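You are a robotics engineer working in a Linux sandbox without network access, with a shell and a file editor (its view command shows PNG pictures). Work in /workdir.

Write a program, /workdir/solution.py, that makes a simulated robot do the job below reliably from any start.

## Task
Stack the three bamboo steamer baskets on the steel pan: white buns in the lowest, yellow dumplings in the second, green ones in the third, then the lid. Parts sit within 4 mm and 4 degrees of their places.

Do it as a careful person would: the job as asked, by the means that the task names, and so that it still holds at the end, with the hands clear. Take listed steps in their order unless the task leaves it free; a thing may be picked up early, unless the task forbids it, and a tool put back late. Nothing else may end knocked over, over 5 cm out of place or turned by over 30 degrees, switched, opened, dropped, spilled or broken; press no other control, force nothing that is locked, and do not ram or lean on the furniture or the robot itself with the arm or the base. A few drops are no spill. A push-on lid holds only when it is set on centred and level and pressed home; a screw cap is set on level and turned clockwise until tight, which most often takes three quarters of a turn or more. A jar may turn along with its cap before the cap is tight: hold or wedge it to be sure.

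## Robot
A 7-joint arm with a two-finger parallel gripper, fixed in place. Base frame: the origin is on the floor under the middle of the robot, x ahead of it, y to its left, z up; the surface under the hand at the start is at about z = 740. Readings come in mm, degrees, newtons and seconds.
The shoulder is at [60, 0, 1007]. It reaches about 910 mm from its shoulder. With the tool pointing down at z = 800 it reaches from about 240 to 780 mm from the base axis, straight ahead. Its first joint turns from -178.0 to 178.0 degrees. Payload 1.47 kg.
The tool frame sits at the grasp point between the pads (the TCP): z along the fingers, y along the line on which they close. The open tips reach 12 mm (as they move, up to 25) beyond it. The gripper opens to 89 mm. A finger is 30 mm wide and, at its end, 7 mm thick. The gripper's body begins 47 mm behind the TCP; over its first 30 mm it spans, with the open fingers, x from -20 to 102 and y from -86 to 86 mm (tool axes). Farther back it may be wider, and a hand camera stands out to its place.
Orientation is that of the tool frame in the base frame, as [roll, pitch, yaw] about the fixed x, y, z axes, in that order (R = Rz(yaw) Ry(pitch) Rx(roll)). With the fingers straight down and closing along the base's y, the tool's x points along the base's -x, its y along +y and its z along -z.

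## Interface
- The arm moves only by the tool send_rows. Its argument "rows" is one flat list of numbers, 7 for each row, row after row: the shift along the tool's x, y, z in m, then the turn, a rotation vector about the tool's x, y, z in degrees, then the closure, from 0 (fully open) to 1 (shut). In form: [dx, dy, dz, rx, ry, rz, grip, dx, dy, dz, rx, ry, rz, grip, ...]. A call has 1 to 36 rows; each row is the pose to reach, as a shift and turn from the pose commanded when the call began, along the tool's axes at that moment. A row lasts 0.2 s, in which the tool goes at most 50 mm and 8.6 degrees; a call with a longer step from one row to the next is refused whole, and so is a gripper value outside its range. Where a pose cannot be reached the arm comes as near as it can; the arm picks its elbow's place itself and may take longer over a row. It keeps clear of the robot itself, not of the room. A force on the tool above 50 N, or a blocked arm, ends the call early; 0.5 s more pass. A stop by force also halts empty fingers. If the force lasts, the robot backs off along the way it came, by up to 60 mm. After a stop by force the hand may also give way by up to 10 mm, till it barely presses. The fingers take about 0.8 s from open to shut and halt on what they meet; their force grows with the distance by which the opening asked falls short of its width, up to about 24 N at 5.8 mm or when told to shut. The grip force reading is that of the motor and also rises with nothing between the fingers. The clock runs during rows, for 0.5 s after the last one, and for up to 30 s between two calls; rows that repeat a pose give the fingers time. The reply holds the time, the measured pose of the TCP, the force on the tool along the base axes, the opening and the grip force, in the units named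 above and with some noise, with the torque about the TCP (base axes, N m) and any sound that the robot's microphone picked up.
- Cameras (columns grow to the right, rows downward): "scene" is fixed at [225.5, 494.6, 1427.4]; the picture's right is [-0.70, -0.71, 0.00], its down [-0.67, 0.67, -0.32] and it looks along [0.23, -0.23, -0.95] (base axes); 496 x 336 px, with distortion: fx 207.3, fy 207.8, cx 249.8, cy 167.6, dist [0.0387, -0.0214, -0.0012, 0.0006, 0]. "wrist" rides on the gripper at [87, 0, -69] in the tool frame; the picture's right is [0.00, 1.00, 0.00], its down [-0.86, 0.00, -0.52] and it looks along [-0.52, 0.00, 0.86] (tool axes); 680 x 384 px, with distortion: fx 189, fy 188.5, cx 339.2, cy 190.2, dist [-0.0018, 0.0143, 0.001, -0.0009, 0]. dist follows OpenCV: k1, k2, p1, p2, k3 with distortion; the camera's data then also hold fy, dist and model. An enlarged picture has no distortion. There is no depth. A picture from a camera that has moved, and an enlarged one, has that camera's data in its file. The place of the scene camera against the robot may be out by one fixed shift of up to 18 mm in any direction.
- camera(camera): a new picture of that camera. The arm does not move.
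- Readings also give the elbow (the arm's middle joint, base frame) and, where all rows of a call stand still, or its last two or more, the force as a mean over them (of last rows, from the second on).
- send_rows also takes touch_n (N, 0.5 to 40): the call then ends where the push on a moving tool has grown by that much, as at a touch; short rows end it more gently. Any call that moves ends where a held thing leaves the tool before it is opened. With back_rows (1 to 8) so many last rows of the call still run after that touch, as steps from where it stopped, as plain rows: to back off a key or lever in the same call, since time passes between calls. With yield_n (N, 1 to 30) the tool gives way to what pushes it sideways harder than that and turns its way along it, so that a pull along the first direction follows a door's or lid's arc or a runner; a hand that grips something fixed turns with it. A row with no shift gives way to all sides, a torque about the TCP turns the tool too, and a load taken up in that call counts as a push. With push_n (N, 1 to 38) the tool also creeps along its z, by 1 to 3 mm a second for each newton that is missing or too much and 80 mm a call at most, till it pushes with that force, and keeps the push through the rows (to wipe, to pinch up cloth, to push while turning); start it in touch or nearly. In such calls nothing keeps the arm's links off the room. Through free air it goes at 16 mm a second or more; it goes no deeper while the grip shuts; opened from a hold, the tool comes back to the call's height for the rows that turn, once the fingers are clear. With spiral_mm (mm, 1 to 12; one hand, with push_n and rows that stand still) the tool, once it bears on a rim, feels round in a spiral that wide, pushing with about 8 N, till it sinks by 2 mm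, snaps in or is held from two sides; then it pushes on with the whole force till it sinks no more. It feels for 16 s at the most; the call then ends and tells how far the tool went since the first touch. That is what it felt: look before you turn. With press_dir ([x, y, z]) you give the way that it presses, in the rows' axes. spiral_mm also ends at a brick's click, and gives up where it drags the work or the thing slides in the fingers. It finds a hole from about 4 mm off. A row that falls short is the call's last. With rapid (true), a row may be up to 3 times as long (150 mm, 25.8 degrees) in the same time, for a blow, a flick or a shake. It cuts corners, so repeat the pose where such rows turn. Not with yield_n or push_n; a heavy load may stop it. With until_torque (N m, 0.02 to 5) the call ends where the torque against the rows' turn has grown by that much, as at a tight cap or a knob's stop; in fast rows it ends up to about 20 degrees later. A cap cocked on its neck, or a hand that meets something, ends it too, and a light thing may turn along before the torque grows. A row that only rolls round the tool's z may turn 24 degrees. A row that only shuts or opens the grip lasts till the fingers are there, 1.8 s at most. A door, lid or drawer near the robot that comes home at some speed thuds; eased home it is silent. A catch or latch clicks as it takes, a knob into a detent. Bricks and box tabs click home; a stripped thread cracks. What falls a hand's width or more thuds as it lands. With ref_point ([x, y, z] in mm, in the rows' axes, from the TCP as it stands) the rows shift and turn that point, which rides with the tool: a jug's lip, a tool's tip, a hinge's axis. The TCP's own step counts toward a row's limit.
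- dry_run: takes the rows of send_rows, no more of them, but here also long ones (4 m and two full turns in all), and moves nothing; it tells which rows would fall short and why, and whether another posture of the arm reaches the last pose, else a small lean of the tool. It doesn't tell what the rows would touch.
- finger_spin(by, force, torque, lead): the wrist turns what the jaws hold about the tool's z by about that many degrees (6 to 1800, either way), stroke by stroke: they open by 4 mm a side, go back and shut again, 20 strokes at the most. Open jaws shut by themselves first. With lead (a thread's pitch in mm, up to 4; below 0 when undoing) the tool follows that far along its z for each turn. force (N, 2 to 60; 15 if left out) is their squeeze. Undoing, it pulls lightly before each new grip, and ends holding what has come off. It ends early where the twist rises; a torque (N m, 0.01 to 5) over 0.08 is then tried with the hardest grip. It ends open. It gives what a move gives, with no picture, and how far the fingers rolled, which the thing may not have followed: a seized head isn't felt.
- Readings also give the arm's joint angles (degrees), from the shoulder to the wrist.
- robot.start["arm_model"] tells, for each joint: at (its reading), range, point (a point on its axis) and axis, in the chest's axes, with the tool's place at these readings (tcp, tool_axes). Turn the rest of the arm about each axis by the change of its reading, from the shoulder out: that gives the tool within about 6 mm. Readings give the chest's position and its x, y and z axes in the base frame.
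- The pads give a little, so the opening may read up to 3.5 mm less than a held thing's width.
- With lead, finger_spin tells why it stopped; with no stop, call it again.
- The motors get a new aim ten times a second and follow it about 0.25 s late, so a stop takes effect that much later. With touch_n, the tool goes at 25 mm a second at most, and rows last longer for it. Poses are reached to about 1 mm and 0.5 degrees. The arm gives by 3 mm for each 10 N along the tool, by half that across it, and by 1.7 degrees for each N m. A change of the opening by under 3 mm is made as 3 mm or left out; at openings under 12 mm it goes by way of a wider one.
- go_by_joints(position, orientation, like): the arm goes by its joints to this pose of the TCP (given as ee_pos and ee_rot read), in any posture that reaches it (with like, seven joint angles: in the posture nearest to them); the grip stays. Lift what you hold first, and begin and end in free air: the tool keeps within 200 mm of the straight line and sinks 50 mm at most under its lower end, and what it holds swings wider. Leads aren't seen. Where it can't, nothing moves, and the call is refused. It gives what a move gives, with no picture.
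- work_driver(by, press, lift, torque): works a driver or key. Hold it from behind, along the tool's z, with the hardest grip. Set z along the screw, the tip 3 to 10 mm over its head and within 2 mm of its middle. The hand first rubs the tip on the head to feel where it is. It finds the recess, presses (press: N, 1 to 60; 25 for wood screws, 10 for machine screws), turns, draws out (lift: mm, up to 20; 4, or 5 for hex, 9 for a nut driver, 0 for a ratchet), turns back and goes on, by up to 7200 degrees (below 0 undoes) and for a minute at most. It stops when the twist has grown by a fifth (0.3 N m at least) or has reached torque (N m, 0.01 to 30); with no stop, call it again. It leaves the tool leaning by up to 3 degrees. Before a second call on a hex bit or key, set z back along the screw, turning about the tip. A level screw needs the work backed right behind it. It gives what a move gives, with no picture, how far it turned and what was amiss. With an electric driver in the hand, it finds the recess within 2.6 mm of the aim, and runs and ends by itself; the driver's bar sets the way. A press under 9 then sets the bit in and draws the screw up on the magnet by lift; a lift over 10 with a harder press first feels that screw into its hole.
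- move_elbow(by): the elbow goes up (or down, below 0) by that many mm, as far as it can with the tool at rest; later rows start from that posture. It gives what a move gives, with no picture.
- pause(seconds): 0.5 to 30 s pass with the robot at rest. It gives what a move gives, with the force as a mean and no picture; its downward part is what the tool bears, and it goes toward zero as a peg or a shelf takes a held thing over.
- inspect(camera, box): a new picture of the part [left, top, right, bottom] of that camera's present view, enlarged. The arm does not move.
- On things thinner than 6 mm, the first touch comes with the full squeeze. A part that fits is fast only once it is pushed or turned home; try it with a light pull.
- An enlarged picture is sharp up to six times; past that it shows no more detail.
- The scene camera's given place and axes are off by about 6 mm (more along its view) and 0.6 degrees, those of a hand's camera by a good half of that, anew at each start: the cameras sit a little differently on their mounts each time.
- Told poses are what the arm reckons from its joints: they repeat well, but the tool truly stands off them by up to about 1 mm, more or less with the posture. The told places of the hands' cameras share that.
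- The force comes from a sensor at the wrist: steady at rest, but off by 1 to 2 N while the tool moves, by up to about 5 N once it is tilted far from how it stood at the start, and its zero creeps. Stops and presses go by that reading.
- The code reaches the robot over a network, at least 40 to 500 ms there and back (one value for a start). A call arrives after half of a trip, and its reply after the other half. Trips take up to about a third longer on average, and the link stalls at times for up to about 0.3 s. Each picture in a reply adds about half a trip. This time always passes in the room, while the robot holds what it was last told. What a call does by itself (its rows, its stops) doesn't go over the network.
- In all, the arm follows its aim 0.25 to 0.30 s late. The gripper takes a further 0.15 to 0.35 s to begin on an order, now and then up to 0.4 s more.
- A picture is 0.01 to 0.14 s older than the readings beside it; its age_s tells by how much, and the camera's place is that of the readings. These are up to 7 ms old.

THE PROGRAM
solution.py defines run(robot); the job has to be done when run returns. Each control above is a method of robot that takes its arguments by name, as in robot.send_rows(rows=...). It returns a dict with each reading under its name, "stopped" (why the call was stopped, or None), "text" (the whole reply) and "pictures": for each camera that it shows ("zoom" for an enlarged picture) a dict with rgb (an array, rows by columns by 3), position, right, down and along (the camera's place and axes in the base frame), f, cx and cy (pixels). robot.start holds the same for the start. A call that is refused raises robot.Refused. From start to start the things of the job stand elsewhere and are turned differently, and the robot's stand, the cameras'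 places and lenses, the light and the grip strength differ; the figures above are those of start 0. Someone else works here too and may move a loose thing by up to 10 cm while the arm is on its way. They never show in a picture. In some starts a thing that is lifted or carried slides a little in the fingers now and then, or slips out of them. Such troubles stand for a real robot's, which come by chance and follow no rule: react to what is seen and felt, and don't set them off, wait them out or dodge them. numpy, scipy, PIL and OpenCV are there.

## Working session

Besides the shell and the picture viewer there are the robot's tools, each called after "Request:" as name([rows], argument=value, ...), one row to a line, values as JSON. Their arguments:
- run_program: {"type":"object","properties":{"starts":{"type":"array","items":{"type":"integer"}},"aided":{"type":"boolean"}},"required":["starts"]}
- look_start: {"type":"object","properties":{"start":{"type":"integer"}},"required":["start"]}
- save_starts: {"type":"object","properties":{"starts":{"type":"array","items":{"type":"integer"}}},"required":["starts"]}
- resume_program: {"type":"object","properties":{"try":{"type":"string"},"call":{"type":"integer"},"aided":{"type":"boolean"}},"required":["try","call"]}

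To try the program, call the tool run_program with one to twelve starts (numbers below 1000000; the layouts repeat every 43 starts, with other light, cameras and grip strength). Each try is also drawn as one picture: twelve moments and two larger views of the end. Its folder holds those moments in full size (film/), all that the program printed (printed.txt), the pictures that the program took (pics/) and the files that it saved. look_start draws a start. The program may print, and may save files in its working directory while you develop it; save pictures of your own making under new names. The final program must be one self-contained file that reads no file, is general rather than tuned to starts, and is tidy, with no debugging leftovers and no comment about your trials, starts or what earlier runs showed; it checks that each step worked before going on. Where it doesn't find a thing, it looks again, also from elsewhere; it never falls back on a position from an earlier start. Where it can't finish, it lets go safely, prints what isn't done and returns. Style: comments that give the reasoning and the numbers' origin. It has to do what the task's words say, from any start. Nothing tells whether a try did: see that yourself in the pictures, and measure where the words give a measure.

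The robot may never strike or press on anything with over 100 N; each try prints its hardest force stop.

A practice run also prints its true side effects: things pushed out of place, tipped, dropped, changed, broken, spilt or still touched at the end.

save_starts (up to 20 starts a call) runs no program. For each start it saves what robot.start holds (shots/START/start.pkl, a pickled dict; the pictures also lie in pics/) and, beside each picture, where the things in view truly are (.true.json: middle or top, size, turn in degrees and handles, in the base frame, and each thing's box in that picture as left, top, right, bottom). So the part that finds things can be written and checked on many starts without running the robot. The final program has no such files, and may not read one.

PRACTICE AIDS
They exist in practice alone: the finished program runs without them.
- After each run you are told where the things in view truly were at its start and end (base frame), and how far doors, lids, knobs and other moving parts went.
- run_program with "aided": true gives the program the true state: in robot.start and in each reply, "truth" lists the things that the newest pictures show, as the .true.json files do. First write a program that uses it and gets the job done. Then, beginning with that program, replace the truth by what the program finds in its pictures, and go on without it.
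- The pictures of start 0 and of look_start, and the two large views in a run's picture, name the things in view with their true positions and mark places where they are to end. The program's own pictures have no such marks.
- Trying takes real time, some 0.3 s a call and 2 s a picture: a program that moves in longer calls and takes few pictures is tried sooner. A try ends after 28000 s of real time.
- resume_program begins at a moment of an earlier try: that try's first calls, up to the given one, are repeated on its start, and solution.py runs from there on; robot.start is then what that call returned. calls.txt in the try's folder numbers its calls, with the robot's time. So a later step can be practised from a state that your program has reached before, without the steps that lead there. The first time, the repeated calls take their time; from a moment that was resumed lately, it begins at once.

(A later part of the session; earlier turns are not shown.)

```bash
cd /workdir; cp -r src dev/src_v27; wc -l src/*.py; cat dev/mk.sh; cat src/a_base.py
```

```text
  252 src/a_base.py
  413 src/b_vision.py
  186 src/c_arm.py
  245 src/d_plan.py
  585 src/e_job.py
 1681 total
#!/bin/sh
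cd /workdir; cat src/a_base.py src/b_vision.py src/c_arm.py src/d_plan.py src/e_job.py > solution.py
[ "$1" = final ] || cat dev/dbg.py >> solution.py
python3 -c "import ast;ast.parse(open('solution.py').read())" && wc -l solution.py
"""Build the dim sum steamer: pan, basket, buns, basket, yellow dumplings, basket, green dumplings, lid.

Everything is found with the wrist camera, which is first calibrated on the spot. Each thing is
looked at again right before it is gripped and after it is set down, and is gripped anew if it
does not sit as the leaflet draws it. Lengths are in mm and angles in degrees.

A pose is a 4x4 matrix with z up. A thing's origin is the middle of its foot. The hand's origin
is the TCP, with x towards the wrist camera and y along the line on which the fingers close.
"""
from contextlib import suppress
from dataclasses import dataclass

import cv2
import numpy as np
from scipy.ndimage import gaussian_filter1d
from scipy.optimize import least_squares
from scipy.spatial import ConvexHull
from scipy.spatial.transform import Rotation


class Trouble(Exception):
    """The job cannot be finished."""


    """A step did not work out: look again and repeat it."""


# ---------------------------------------------------------------- geometry

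def pose(x=0.0, y=0.0, z=0.0, yaw=0.0, lean=0.0, roll=0.0):
    """Poses from numbers or arrays. A positive lean raises the +x side, a positive roll the +y side."""
    x, y, z, yaw, lean, roll = np.broadcast_arrays(x, y, z, yaw, lean, roll)
    angles = np.stack([yaw, -lean, roll], -1).reshape(-1, 3)
    out = np.zeros(x.shape + (4, 4))
    out[..., :3, :3] = Rotation.from_euler("ZYX", angles, degrees=True).as_matrix().reshape(x.shape + (3, 3))
    out[..., 3] = np.stack([x, y, z, np.ones(x.shape)], -1)
    return out


def numbers(at):
    """x, y, z, yaw, lean and roll of one pose."""
    yaw, pitch, roll = Rotation.from_matrix(at[:3, :3]).as_euler("ZYX", degrees=True)
    return np.array([*at[:3, 3], yaw, -pitch, roll])


def moved(at, points):
    """Points of a pose's own frame in the base frame (for many poses: one set for each)."""
    return points @ np.swapaxes(at[..., :3, :3], -1, -2) + at[..., None, :3, 3]


def raised(at, by):
    return pose(z=by) @ at


def heading_of(vector):
    return np.degrees(np.arctan2(vector[..., 1], vector[..., 0]))


def yaw_of(at):
    return heading_of(at[..., :3, 0])


def tilt_of(at):
    return np.degrees(np.arccos(np.clip(at[..., 2, 2], -1, 1)))


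def apart(a, b):
    """Level distance between two poses."""
    return np.linalg.norm(a[..., :2, 3] - b[..., :2, 3], axis=-1)


def wrap(angle, period=360):
    return (angle + period / 2) % period - period / 2


def unit(angle):
    """Level unit vectors at these headings."""
    a = np.radians(angle)
    return np.stack([np.cos(a), np.sin(a), np.zeros_like(a)], -1)


def every(*choices):
    """All combinations of the choices, as one flat array for each."""
    return [grid.ravel() for grid in np.meshgrid(*choices, indexing="ij")]


# ---------------------------------------------------------------- the things

@dataclass(frozen=True, eq=False)
class Kind:
    name: str
    count: int
    radius: float
    height: float
    solids: tuple        # upright shapes that bound it; see `solid`
    period: float = 0    # the turn after which it looks the same; 0 if it is round
    rings: tuple = ()    # (radius, height) of the circular edges that show from above
    width: float = 0     # between the pads, not squeezed
    hold: float = 0      # the opening asked for to hold it
    squeeze: float = 0   # the least force (N) with which food is safely held
    slack: tuple = ()    # how much wider the fingers may open to pass over it, the roomiest first
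    tips: float = 0      # the fingertips' height over its foot when it is gripped
    places: tuple = (0,)  # headings of its places on the stack, from the pan's x axis
    spread: float = 0    # their distance from the stack's axis


def solid(radius, top, a=0j, b=0j, hollow=-99):
    """All that is lower than `top` and between `hollow` and `radius` from the line a-b (x + iy)."""
    return a, b, hollow, radius, top


# Sizes are measured on the things. The places are read off the leaflet's drawings: the pan's handles
# lie along its y axis, and so do the baskets' slats. Food is held with under 1 N, far from the 7 N that dent it.
# A green dumpling is widest at its foot and has to be gripped there. A yellow one is gripped high, so
# that the thick part of the fingers passes over its neighbours.
PAN = Kind("pan", 1, 79, 54, (solid(79, 54), solid(13, 42, -12 + 95j, 12 + 95j), solid(13, 42, -12 - 95j, 12 - 95j)),
           180, ((78.4, 54), (64.9, 54), (62.8, 52)))
BASKET = Kind("basket", 3, 69, 57, (solid(69.5, 57, hollow=62.7),),
              180, ((69.3, 57), (64.2, 57), (62.6, 55)), width=8, slack=(22,), tips=29)
LID = Kind("lid", 1, 69, 53, (solid(69.5, 30), solid(13, 53)),
           180, ((69.2, 24), (64.2, 24)), width=26, slack=(20,), tips=33)
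BUN = Kind("white bun", 3, 22, 31, (solid(22.3, 18), solid(18, 25), solid(10, 31)),
           width=44, hold=42.1, squeeze=0.6, slack=(10, 5), tips=2.5, places=(-90, 30, 150), spread=32)
YELLOW = Kind("yellow dumpling", 4, 16.5, 32, (solid(16.5, 27), solid(8, 32)), 0, ((13, 27), (3.4, 31.3)),
              width=33, hold=31.7, squeeze=0.4, slack=(10, 5), tips=11, places=(-67.5, 22.5, 112.5, 202.5), spread=32)
GREEN = Kind("green dumpling", 3, 26, 28, (solid(14, 14, -5, 5), solid(9, 14, -17, 17), solid(6, 28, -15, 15)), 360,
             width=28, hold=26.9, squeeze=0.25, slack=(10, 4), tips=2.3, places=(-90, 30, 150), spread=33.5)
CORNERS = (98 + 143j, -98 + 143j, -98 - 143j, 98 - 143j)
TRAY = Kind("tray", 1, 176, 12, tuple(solid(2, 12, CORNERS[i - 1], CORNERS[i]) for i in range(4)), 180)
FOODS = (BUN, YELLOW, GREEN)

COUNTER = 740            # the counter's height, as the job gives it
NEST = 8                 # a basket's or the lid's foot sinks this far into what is under it
STACK_HEIGHT = 246       # from the counter to the top of the lid's knob
BASKET_FLOOR = 11        # top of the slats over the foot
WALL_MIDDLE = 65.3       # radius at which flat pads meet a basket's wall
LID_TOP = 28             # top of the lid's weave over its foot
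BUN_WAIST = 9            # height at which a bun is widest
DOT_HEIGHT = 31.3        # middle of the red dot on a yellow dumpling
TRAY_HALF = (100, 145)   # half the tray's width and length
TRAY_FLOOR = 4


@dataclass(eq=False)
class Thing:
    kind: Kind
    at: np.ndarray

    def middle(self):
        return moved(self.at, np.array([[0, 0, self.kind.height / 2]]))[0]

    def toppled(self):
        return self.kind in FOODS and tilt_of(self.at) > 15

    def solids(self):
        if self.toppled():
            # A band along the inside of its outline from above.
            body, ways = moved(self.at, BODIES[self.kind]), unit(np.arange(0, 360, 20))
            corners = (body[(body @ ways.T).argmax(0)] - 6 * ways) @ (1, 1j, 0)
            return np.array([solid(6, body[:, 2].max(), a, b) for a, b in zip(corners, np.roll(corners, 1))], complex)
        rows = np.array(self.kind.solids, complex)
        rows[:, :2] = rows[:, :2] * np.exp(1j * np.radians(yaw_of(self.at))) + complex(*self.at[:2, 3])
        rows[:, 4] += self.at[2, 3] + self.kind.radius * np.sin(np.radians(tilt_of(self.at)))
        return rows


def envelope(kind):
    """Points of a round cage that holds a thing: its lower edge first, then its upper edge."""
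    ring = unit(np.arange(0, 360, 15)) * kind.radius
    return np.vstack([ring, ring + (0, 0, kind.rings[0][1] if kind is LID else kind.height)])


def distances(points, solids):
    """For each point and each solid: how far beside it and how far over it the point is (below 0 within)."""
    a, b = solids[:, 0], solids[:, 1]
    hollow, radius, top = solids[:, 2:].real.T
    offset = (points[..., 0] + 1j * points[..., 1])[..., None] - a
    share = np.clip((offset * np.conj(b - a)).real / (np.abs(b - a) ** 2 + 1e-9), 0, 1)
    distance = np.abs(offset - share * (b - a))
    return np.maximum(distance - radius, hollow - distance), points[..., 2, None] - top


def bun_body():
    """Points on a bun, a dome on a flat foot, sized to its outline in pictures."""
    around, rise = every(np.arange(0, 360, 10), np.radians(np.arange(-30, 90, 10)))
    radius = 23 * np.cos(rise) ** np.where(rise > 0, 0.85, 1)
    return unit(around) * radius[:, None] + np.outer(11 + np.where(rise > 0, 18.5, 22) * np.sin(rise), (0, 0, 1))


def yellow_body():
    """Points on a yellow dumpling's wrapper, a cup with a rounded foot."""
    ring = unit(np.arange(0, 360, 10))
    return np.vstack([ring * r + (0, 0, z) for r, z in ((12, 0), (15, 2.5), (16.5, 7), (16.7, 13), (16.5, 28.5))])


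def green_body():
    """Points on a green dumpling: long along x, bulging towards -y, with a crest on top."""
    along = np.sin(np.linspace(-np.pi / 2, np.pi / 2, 25))
    full = np.maximum(1 - along ** 2, 0)
    x, middle, half, crest = 25.2 * along, 3.5 - 3.9 * full, 14 * full ** 0.46, 23.7 * full ** 0.41
    layers = [(side * wide, z) for side in (-1, 1) for wide, z in ((0.85, 0), (1, 5.1), (0.94, 5.1 + 0.24 * crest))]
    return np.vstack([np.c_[x, middle + wide * half, z + 0 * x] for wide, z in layers + [(0, 5.1 + crest)]])


BODIES = {BUN: bun_body(), YELLOW: yellow_body(), GREEN: green_body()}


# ---------------------------------------------------------------- the hand's shape

OPEN = 88.8                          # widest opening; the opening falls linearly with the closure
TOOL = np.diag([1.0, -1, -1, 1])     # turns the hand's frame into the robot's tool frame, and back


def tip_length(gap):
    """How far the fingertips reach under the TCP; they swing on links (measured by touch)."""
    return np.interp(gap, (0, 13, 27, 34, 44, 58, 71, 89), (24.5, 25, 24.8, 24.6, 23.8, 21.6, 18.4, 12.3))


def finger_boxes(gap):
    """Both fingers as boxes (low corner, high corner): the pad, the rib on its back, and the links that spread above."""
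    # Half the width, the thickness, and from where to where over the tip (measured by touch).
    parts = ((15, 7, 0, 41), (7.5, 13.5, 8.5, 41),
             (14, 14.5, 41, 45), (14, 18, 45, 50), (15, 24, 50, 55), (15, 32, 55, 70), (15, 42, 70, 85))
    tip = -tip_length(gap)
    return [((-half, side * gap / 2, tip + low), (half, side * (gap / 2 + thick), tip + high))
            for side in (-1, 1) for half, thick, low, high in parts]


# The gripper's body, the camera, the box opposite the camera and the wrist.
BODY_BOXES = [((-25, -55, 47), (25, 55, 70)), ((25, -22, 47), (105, 22, 70)),
              ((-70, -22, 65), (-25, 22, 70)), ((-50, -55, 100), (50, 55, 160))]
# The underside of the disc that the arm's last joints sweep round the hand; it comes low when the hand leans.
WRIST_POINTS = np.vstack([unit(np.arange(0, 360, 30)) * r + (0, 0, 195) for r in (60, 125)])


def outposts(boxes, step):
    """Points on the boxes' lower faces and up their outer edges, which is where the hand would meet things."""
    points = []
    for low, high in boxes:
        x, y, z = (np.linspace(a, b, int(np.ceil(abs(b - a) / step)) + 1) for a, b in zip(low, high))
        points += [np.column_stack(every(x, y, z[:1])), np.column_stack(every(x[[0, -1]], y[-1:], z[1:-1]))]
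    return np.vstack(points)


def hand_points(gap):
    """Points of the slim ends of the fingers, and points of the bulk above them."""
    boxes = finger_boxes(gap)
    slim = [box for box in boxes if box[0][2] + tip_length(gap) < 49]
    return outposts(slim, 7.5), outposts([box for box in boxes if box not in slim] + BODY_BOXES, 22)
```

```bash
cd /workdir; cat src/b_vision.py
```

```text
# ---------------------------------------------------------------- pictures

def log_colours(rgb):
    """Brightness, red over green and green over blue, as logarithms: the last two ignore light and shade."""
    level = np.log(cv2.GaussianBlur(rgb.astype(np.float32), (0, 0), 0.7) + 6)
    return np.dstack([level.mean(2), level[..., 0] - level[..., 1], level[..., 1] - level[..., 2]])


def colour_cast(picture):
    """The camera's cast. Counter and walls are grey and fill most of a wide picture."""
    colours = log_colours(picture["rgb"])
    rows, columns = colours.shape[:2]
    cast = np.median(colours[:rows * 3 // 5, columns // 7:-columns // 7], axis=(0, 1))
    return cast * np.float32([0, 1, 1])


# Measured (red over green, green over blue): bamboo (0.2, 0.37), tray (-0.14, -0.24), bun (0.02, 0.05),
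# green dumpling (-0.2, 0.5), a yellow dumpling's pink top (0.2, 0.07) and its red dot (0.76, 0.65).
GREENNESS = np.float32([0, -2, 1])    # about 0.9 on a green dumpling, and 0 on both bamboo and the tray


def is_bamboo(c):
    return (c[..., 1] > 0.04) & (c[..., 1] < 0.45) & (c[..., 2] > 0.2) & (c[..., 2] < 0.7)


def is_blue(c):
    return c[..., 1] + c[..., 2] < -0.19


def is_grey(c):
    return (np.abs(c[..., 1]) < 0.12) & (c[..., 2] > -0.1) & (c[..., 2] < 0.2)


def is_green(c):
    return (c @ GREENNESS > 0.3) & (c[..., 1] < 0.13) & (c[..., 2] > 0.1)


def is_pink(c):
    return (c[..., 1] > 0.08) & (c[..., 1] > c[..., 2] - 0.03)


def is_yellow(c):
    return (c[..., 1] > 0.05) & (c[..., 2] > 0.6) | is_pink(c)


def is_dot(c):
    return (c[..., 1] > 0.48) & (c[..., 2] > 0.25)


FOOD_COLOURS = {BUN: is_grey, YELLOW: is_yellow, GREEN: is_green}


def camera_pose(picture):
    at = np.eye(4)
    at[:3] = np.column_stack([picture[key] for key in ("right", "down", "along", "position")])
    return at


def pixels(picture, camera, points):
    """Where points show in a picture taken from this camera pose, and their depth."""
    local = (points - camera[:3, 3]) @ camera[:3, :3]
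    depth = np.maximum(local[..., 2], 1.0)
    # The lens model only holds within the picture, whose corners lie about 2.1 focal lengths out.
    x, y = np.clip(local[..., 0] / depth, -2.2, 2.2), np.clip(local[..., 1] / depth, -2.2, 2.2)
    k1, k2, p1, p2, k3 = picture.get("dist", (0,) * 5)
    r2 = x * x + y * y
    gain = 1 + r2 * (k1 + r2 * (k2 + r2 * k3))
    x, y = x * gain + 2 * p1 * x * y + p2 * (r2 + 2 * x * x), y * gain + 2 * p2 * x * y + p1 * (r2 + 2 * y * y)
    return np.stack([picture["cx"] + picture["f"] * x, picture["cy"] + picture.get("fy", picture["f"]) * y], -1), depth


class View:
    """A picture with the pose of its camera."""

    def __init__(self, picture, camera, cast):
        self.picture, self.camera = picture, camera
        self.colours = log_colours(picture["rgb"]) - cast
        self.clear = np.ones(self.colours.shape[:2], np.float32)

    def project(self, points):
        return pixels(self.picture, self.camera, points)[0]

    def grain(self, points):
        """The size of a pixel at these points."""
        return pixels(self.picture, self.camera, points)[1] / self.picture["f"]

    def cover(self, points):
        """The part of the picture that a convex body of these points covers."""
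        border = cv2.convexHull(self.project(points).astype(np.int32))
        return cv2.fillConvexPoly(np.zeros_like(self.clear), border, 1.0)

    def hide(self, points):
        self.clear *= 1 - self.cover(points)

    def sample(self, points):
        """Colours at a 2D array of points, and whether each point is in clear view."""
        where = self.project(points).astype(np.float32)
        return (cv2.remap(self.colours, where, None, cv2.INTER_LINEAR, borderMode=cv2.BORDER_REPLICATE),
                cv2.remap(self.clear, where, None, cv2.INTER_LINEAR) > 0.99)


class Plan:
    """A view redrawn as if seen straight from above, true to scale at the height of `centre`."""

    def __init__(self, view, centre, half, step):
        self.step = step
        offsets = np.arange(-half, half + step / 2, step)
        self.x, self.y = np.meshgrid(offsets, offsets)
        self.points = np.dstack([self.x, self.y, 0 * self.x]) + centre
        self.colours, self.seen = view.sample(self.points)

    def slopes(self, blur):
        """Gradients of the three colour channels as complex numbers, whose angle is a heading."""
        smooth = cv2.GaussianBlur(self.colours, (0, 0), blur / self.step)
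        dy, dx = np.gradient(smooth, self.step, axis=(0, 1))
        return dx + 1j * dy

    def blobs(self, mask, least, most):
        """The points of each connected patch whose area lies in this range."""
        count, labels, stats, _ = cv2.connectedComponentsWithStats((mask & self.seen).astype(np.uint8))
        return [self.points[labels == i] for i in range(1, count)
                if least <= stats[i, cv2.CC_STAT_AREA] * self.step ** 2 <= most]

    def circles(self, radii, least):
        """Centres round which the edges run along circles of these radii, the best first."""
        slopes = self.slopes(max(self.step, 1.0))
        # Squaring makes dark-to-light and light-to-dark alike; 0.012 per mm is the slope of mere grain.
        field = (slopes ** 2).sum(2) / ((np.abs(slopes) ** 2).sum(2) + 0.012 ** 2) * self.seen
        n = int(max(radii) / self.step) + 3
        offset = self.step * (np.arange(-n, n + 1) + 1j * np.arange(-n, n + 1)[:, None])
        band = sum(np.exp(-((np.abs(offset) - r) / (1.5 * self.step)) ** 2) for r in radii)
        band /= band.sum()
        kernel = band * np.exp(2j * np.angle(offset))

        def summed(image, weights):
            return cv2.filter2D(image.astype(np.float32), -1, weights, borderType=cv2.BORDER_CONSTANT)
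        share = summed(self.seen, band)
        score = (summed(field.real, kernel.real) + summed(field.imag, kernel.imag)) / np.maximum(share, 0.5)
        peaks = (score >= cv2.dilate(score, np.ones((n, n), np.uint8))) & (score > least)
        return self.points[peaks][np.argsort(-score[peaks])]


# ---------------------------------------------------------------- finding things

def outline(view, kind, at):
    """A thing's edges in its own frame: points (station, edge, xyz) and an outward direction per station."""
    if not kind.rings or Thing(kind, at).toppled():
        return silhouette(view, kind, at)
    normals = unit(np.arange(0, 360, 3.0))
    return np.stack([normals * r + (0, 0, z) for r, z in kind.rings], 1), normals


def silhouette(view, kind, at):
    """The line at which a piece of food ends in a view, laid out as `outline` does."""
    body = BODIES[kind]
    corners = body[ConvexHull(view.project(moved(at, body))).vertices]
    corners = np.vstack([corners, corners[:1]])
    length = np.r_[0, np.cumsum(np.linalg.norm(np.diff(corners, axis=0), axis=1))]
    points = np.column_stack([np.interp(np.linspace(0, length[-1], 72, endpoint=False), length, c) for c in corners.T])
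    eye = (np.linalg.inv(at) @ view.camera)[:3, 3]
    normals = np.cross(np.roll(points, -1, 0) - np.roll(points, 1, 0), points - eye)
    normals *= np.sign(((points - body.mean(0)) * normals).sum(1))[:, None] / np.linalg.norm(normals, axis=1)[:, None]
    return points[:, None], normals


def edge_offsets(view, points, normals, reach):
    """For each station: how far along its normal the edges fit best, how strong they are, and if it is in view."""
    grain = float(np.median(view.grain(points)))
    step = max(0.15, 0.4 * grain)
    shifts = np.arange(-reach - 2 * grain - 1, reach + 2 * grain + 1, step)
    lines = points[:, :, None] + normals[:, None, None] * shifts[:, None]
    colours, seen = view.sample(lines.reshape(-1, len(shifts), 3))
    slope = gaussian_filter1d(colours, max(0.3, 0.8 * grain) / step, axis=1, order=1, mode="nearest") / step
    # The square root lets several faint edges in the right spacing outweigh a single strong one.
    strength = np.sqrt(np.linalg.norm(slope * (1, 1.5, 1.5), axis=2)).reshape(lines.shape[:3]).mean(1)
    best = np.argmax(strength * (np.abs(shifts) <= reach) * (1 - 0.2 * (shifts / reach) ** 2), axis=1)
    return shifts[best], strength[np.arange(len(best)), best], seen.reshape(lines.shape[:3]).all((1, 2))


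# Which of a pose's six numbers a fit may change.
LEVEL, TURNED, RAISED, SLID, SWUNG = (0, 1), (0, 1, 3), (0, 1, 2), (0, 2), (0, 2, 4)


def fit(view, kind, at, free=LEVEL, reaches=(7, 4, 2.5), frame=None):
    """Move a pose until the thing's edges lie on the picture's; along the axes of `frame`, or else level ones."""
    frame = pose(*at[:3, 3]) if frame is None else frame
    within, change = np.linalg.inv(frame) @ at, np.zeros(6)
    for reach in reaches:
        own, normals = outline(view, kind, at)
        points, normals = moved(at, own), normals @ at[:3, :3].T
        offsets, _, seen = edge_offsets(view, points, normals, reach)
        if seen.mean() < 0.2:
            break
        own, points, normals, offsets = own[seen, 0], points[seen, 0], normals[seen], offsets[seen]
        found = view.project(points + normals * offsets[:, None])
        # Misses are taken across the edge in the picture, and scaled to mm at the thing.
        along = view.project(points + np.cross(normals, at[:3, 2]) * bool(kind.rings)) - view.project(points)
        out = view.project(points + normals) - view.project(points)
        out -= along * ((out * along).sum(1) / ((along ** 2).sum(1) + 1e-9))[:, None]
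        out *= (view.grain(points) / np.linalg.norm(out, axis=1))[:, None]

        def misses(x):
            # The last unknown grows the outline: blur makes a bright thing look a little larger.
            change[list(free)] = x[:-1]
            shown = view.project(moved(frame @ pose(*change) @ within, own))
            return np.r_[((shown - found) * out).sum(1) + x[-1], 0.01 * x[:-1], x[-1] * (1 if free is LEVEL else 10)]
        misses(least_squares(misses, np.r_[change[list(free)], 0], loss="cauchy", f_scale=reach / 6, x_scale=1.0,
                             xtol=1e-3, ftol=1e-4).x)
        at = frame @ pose(*change) @ within
    return at


def fit_freely(views, kind, at):
    """Shift and turn a piece of food any way until its outline lies on edges in all views. Gives their strength too."""
    for reach in (7, 7, 5, 4, 3, 3, 2, 2):
        middle, rows = Thing(kind, at).middle(), []
        for view in views:
            own, normals = silhouette(view, kind, at)
            points, normals = moved(at, own), normals @ at[:3, :3].T
            offsets, strength, seen = edge_offsets(view, points, normals, reach)
            # How far each station moves outwards for a mm along, and a degree about, each axis.
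            rows.append(np.c_[normals, np.radians(np.cross(points[:, 0] - middle, normals)), offsets, strength * seen])
        rates, (offsets, strength) = np.vstack(rows)[:, :6], np.vstack(rows)[:, 6:].T
        step = np.zeros(6)
        for _ in range(4):
            weighted = rates.T * strength / (1 + ((rates @ step - offsets) * 4 / reach) ** 2)
            step = np.linalg.solve(weighted @ rates + np.diag([0.05] * 3 + [0.005] * 3), weighted @ offsets)
        at = pose(*middle + step[:3], step[5], -step[4], step[3]) @ pose(*-middle) @ at
    return at, np.mean(strength / (1 + ((rates @ step - offsets) / 0.6) ** 2))


def agreement(view, kind, at):
    """The share of a thing's outline along which the clearest edge for some way round lies on it."""
    own, normals = outline(view, kind, at)
    if kind is GREEN:
        # Its crest can show more clearly than its shaded foot, so it is judged by colour: green within, none without.
        colours, seen = view.sample(moved(at, own + normals[:, None] * [[-2.5], [3]]))
        green = is_green(colours)[seen.all(1)]
        return np.mean(green[:, 0] & ~green[:, 1]) if len(green) > 0.2 * len(own) else 0.0
    close = 0.8 + 0.6 * view.grain(at[:3, 3])
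    offsets, _, seen = edge_offsets(view, moved(at, own), normals @ at[:3, :3].T, 4 * close)
    if seen.mean() < 0.2:
        return 0.0
    return np.mean(np.abs(offsets[seen] - np.clip(np.median(offsets[seen]), -0.8 * close, 0.8 * close)) < close)


def share_of(view, test, at, radii, height):
    """The share of points on these circles round a pose whose colour passes a test."""
    colours, seen = view.sample(moved(at, np.stack([unit(np.arange(0, 360, 10)) * r + (0, 0, height) for r in radii])))
    return test(colours)[seen].mean() if seen.any() else 0.0


def has_colour(view, thing):
    """Whether the middle of a piece of food, whichever way up, has its kind's colour."""
    return share_of(view, FOOD_COLOURS[thing.kind], pose(*thing.middle()), (3, 6, 9), 0) > 0.7


def looks_like(view, kind, at):
    """Whether the colours within a fitted outline are those of this kind of thing."""
    if kind is PAN:
        return min(share_of(view, is_grey, at, radii, PAN.height) for radii in ((68, 72, 76), (15, 30, 45, 60))) > 0.7
    if kind is BUN:
        return share_of(view, is_grey, at, (4, 9, 14), 20) > 0.8
    if kind is YELLOW:
        return share_of(view, is_pink, at, (6, 8), 29) > 0.6
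    if kind is GREEN:
        return share_of(view, is_green, at, (3, 7), 14) > 0.8
    rim = kind.rings[0][1]
    if share_of(view, is_bamboo, at, (66,), rim) < 0.7:
        return False
    # The lid is as bright as its rim all over; a basket's shaded inside is far darker (by about 0.6).
    colours, seen = view.sample(moved(at, np.stack([unit(np.arange(0, 360, 5)) * r + (0, 0, rim) for r in (66.5, 25, 35, 45, 50)])))
    if not seen[1:].any():
        return False
    hollow = np.median(colours[0, seen[0], 0]) - np.percentile(colours[1:, :, 0][seen[1:]], 30) > 0.25
    return hollow == (kind is BASKET)


def shows_pleats(view, kind, at):
    """Whether a bun or a green dumpling has its pleats on top: the outline alone is much the same upside down."""
    plan = Plan(view, at[:3, 3] + at[:3, 2] * (kind.height - 2), 14, 0.5)
    fine, coarse = (cv2.GaussianBlur(plan.colours[..., 0], (0, 0), blur / plan.step) for blur in (0.8, 2))
    # Measured ripple in brightness: a bun's knot over 2.2 %, else under 0.7; a crest over 4 %, else under 2.4.
    return np.std((fine - coarse)[np.hypot(plan.x, plan.y) < 8]) > (0.013 if kind is BUN else 0.031)


def refind(view, kind, at, least=0.55):
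    """The exact pose of a thing that stands upright within a few mm of this one, or None."""
    at = fit(view, kind, at, TURNED if kind is GREEN else LEVEL)
    if kind in (BUN, GREEN) and not shows_pleats(view, kind, at):
        return None
    return at if agreement(view, kind, at) > least and looks_like(view, kind, at) else None


def find(view, kind, centre, half):
    """Poses of all things of a kind that stand at the height of `centre` and within `half` of it."""
    height = {BUN: 11, GREEN: 8, YELLOW: DOT_HEIGHT}.get(kind) or kind.rings[0][1]
    step = max(0.5 if kind is YELLOW else 1.0, (half + kind.radius) / 350)
    plan = Plan(view, np.add(centre, (0, 0, height)), half + kind.radius, step)
    if kind is YELLOW:
        guesses = [pose(*blob.mean(0)) for blob in plan.blobs(is_dot(plan.colours), 10, 110)]
    elif kind is GREEN:
        guesses = [pose(*blob.mean(0), long_axis(blob)) for blob in plan.blobs(is_green(plan.colours), 600, 2600)]
    else:
        radii = [BUN.radius + 0.7] if kind is BUN else [r for r, _ in kind.rings[:2]]
        guesses = [pose(*point) for point in plan.circles(radii, 0.3)[:12]]
    found = []
    for guess in guesses:
        guess = raised(guess, -height)
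        if kind is GREEN:
            guess = right_way_round(view, guess)
        at = refind(view, kind, guess, 0.72)
        if at is not None and all(apart(at, other) > kind.radius / 2 for other in found):
            found.append(at)
    return found


def patches(view, kind, centre, half):
    """The middles of all patches with the colour and size of this food, whichever way up it may be."""
    plan = Plan(view, np.add(centre, (0, 0, kind.height / 2)), half + kind.radius, 1.0)
    if kind is BUN:
        # It is as grey as the counter, but nearly round from every side.
        return [point for point in plan.circles((18, 20.5, 23), 0.33)
                if share_of(view, is_grey, pose(*point), (4, 9, 13), 0) > 0.8]
    mask = cv2.medianBlur(FOOD_COLOURS[kind](plan.colours).astype(np.uint8), 7)
    # Peaks of the distance from the patch's border tell pieces apart that touch.
    depth = cv2.GaussianBlur(cv2.distanceTransform(mask * plan.seen, cv2.DIST_L2, 5), (0, 0), 2)
    return list(plan.points[(depth >= cv2.dilate(depth, np.ones((31, 31), np.uint8))) & (depth > 6)])


def find_any_way_up(views, kind, point):
    """The pose of the piece of food whose middle is about at a point, or None if there is no such piece."""
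    def merit(found):
        at, strength = found
        if kind is BUN and tilt_of(at) < 60 and not any(shows_pleats(view, kind, at) for view in views):
            return 0
        # It rests on something, most likely on the floor, which lies half its height under the point.
        hovers = moved(at, BODIES[kind])[:, 2].min() - point[2] + kind.height / 2
        return strength * (1 - min(abs(hovers) / 100, 0.15))
    at = max((fit_freely(views, kind, pose(*point, yaw, 0, roll) @ pose(z=-kind.height / 2))
              for yaw in range(0, 360, 30) for roll in (0, 100, -130)), key=merit)[0]
    good = [has_colour(view, Thing(kind, at)) and agreement(view, kind, at) > 0.55 for view in views]
    return at if np.mean(good) >= 0.5 else None


def long_axis(points):
    spread = points[:, :2] - points[:, :2].mean(0)
    return np.degrees(np.angle(((spread[:, 0] + 1j * spread[:, 1]) ** 2).sum())) / 2


def right_way_round(view, at):
    """Of a green dumpling's two possible headings, the one whose bulge is on the side where the picture has it."""
    def miss(trial):
        own, normals = outline(view, GREEN, trial)
        offsets, _, seen = edge_offsets(view, moved(trial, own), normals @ trial[:3, :3].T, 2.5)
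        return np.minimum(np.abs(offsets - np.median(offsets)), 1.5)[seen].sum() / max(seen.sum(), 1)
    return min((fit(view, GREEN, at @ pose(yaw=turn), TURNED) for turn in (0, 180)), key=miss)


def edge_heading(view, at, height, radii, blur, fold):
    """The heading across the edges in a ring round a pose; they repeat `fold` times in a full turn."""
    plan = Plan(view, moved(at, np.array([[0, 0, height]]))[0], radii[1] + 3 * blur, 0.5)
    slope = plan.slopes(blur)[..., 0]
    radius = np.hypot(plan.x, plan.y)
    use = plan.seen & (radius >= radii[0]) & (radius < radii[1])
    return np.degrees(np.angle((np.abs(slope) ** 2 * np.exp(1j * fold * np.angle(slope)))[use].sum())) / fold


def handle_outline(view, kind, at):
    """The pan's two wire handles, laid out as `outline` does: both sides of each straight piece."""
    pieces = [((-14, 104.5), (14, 104.5)), ((20.5, 85), (18.5, 99)), ((-20.5, 85), (-18.5, 99))]
    points, normals = [], []
    for side in (-1, 1):
        for a, b in side * np.array(pieces):
            normal = np.array([b[1] - a[1], a[0] - b[0], 0]) / np.linalg.norm(b - a)
            for p in np.linspace(a, b, 10):
                points.append([np.r_[p, 39] + normal * edge for edge in (-2.3, 2.3)])
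                normals.append(normal)
    return np.array(points), np.array(normals)


def with_heading(view, kind, at):
    """The pose turned to the pan's handles, a basket's slats or the lid's weave, as seen from above."""
    if kind is BASKET:
        yaw = edge_heading(view, at, BASKET_FLOOR, (0, 46), 0.7, 2)
    elif kind is LID:
        # The weave's squares give the axes; its broad stripes, which run at 45 degrees, tell x from y.
        squares, stripes = edge_heading(view, at, 27, (20, 54), 0.5, 4), edge_heading(view, at, 27, (20, 50), 4, 2) + 45
        yaw = stripes + wrap(squares - stripes, 90)
    else:
        own, normals = handle_outline(view, kind, at)

        def strength_at(yaw):
            trial = pose(*at[:3, 3], yaw)
            _, strength, seen = edge_offsets(view, moved(trial, own), normals @ trial[:3, :3].T, 0.8)
            return (strength * seen).sum()
        yaw = max(np.arange(0, 180, 1.5), key=strength_at)
        yaw = max(yaw + np.arange(-1.5, 1.6, 0.25), key=strength_at)
    q = numbers(at)
    return pose(*q[:3], yaw) if tilt_of(at) < 0.1 else at @ pose(yaw=yaw - q[3])


def find_tray(view, centre, half):
    """The tray's pose from its blue patch, or None unless its whole outline is in view."""
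    plan = Plan(view, np.add(centre, (0, 0, TRAY.height - 2)), half, max(1.0, half / 400))
    blue = cv2.morphologyEx(is_blue(plan.colours).astype(np.uint8), cv2.MORPH_OPEN, np.ones((3, 3), np.uint8))
    for blob in plan.blobs(blue > 0, 25e3, 75e3):
        middle, size, yaw = cv2.minAreaRect(blob[:, :2].astype(np.float32))
        if np.abs(np.sort(size) - 2 * np.array(TRAY_HALF)).max() < 14:
            return pose(*middle, centre[2], yaw + 90 * (size[0] > size[1]))
    return None
```

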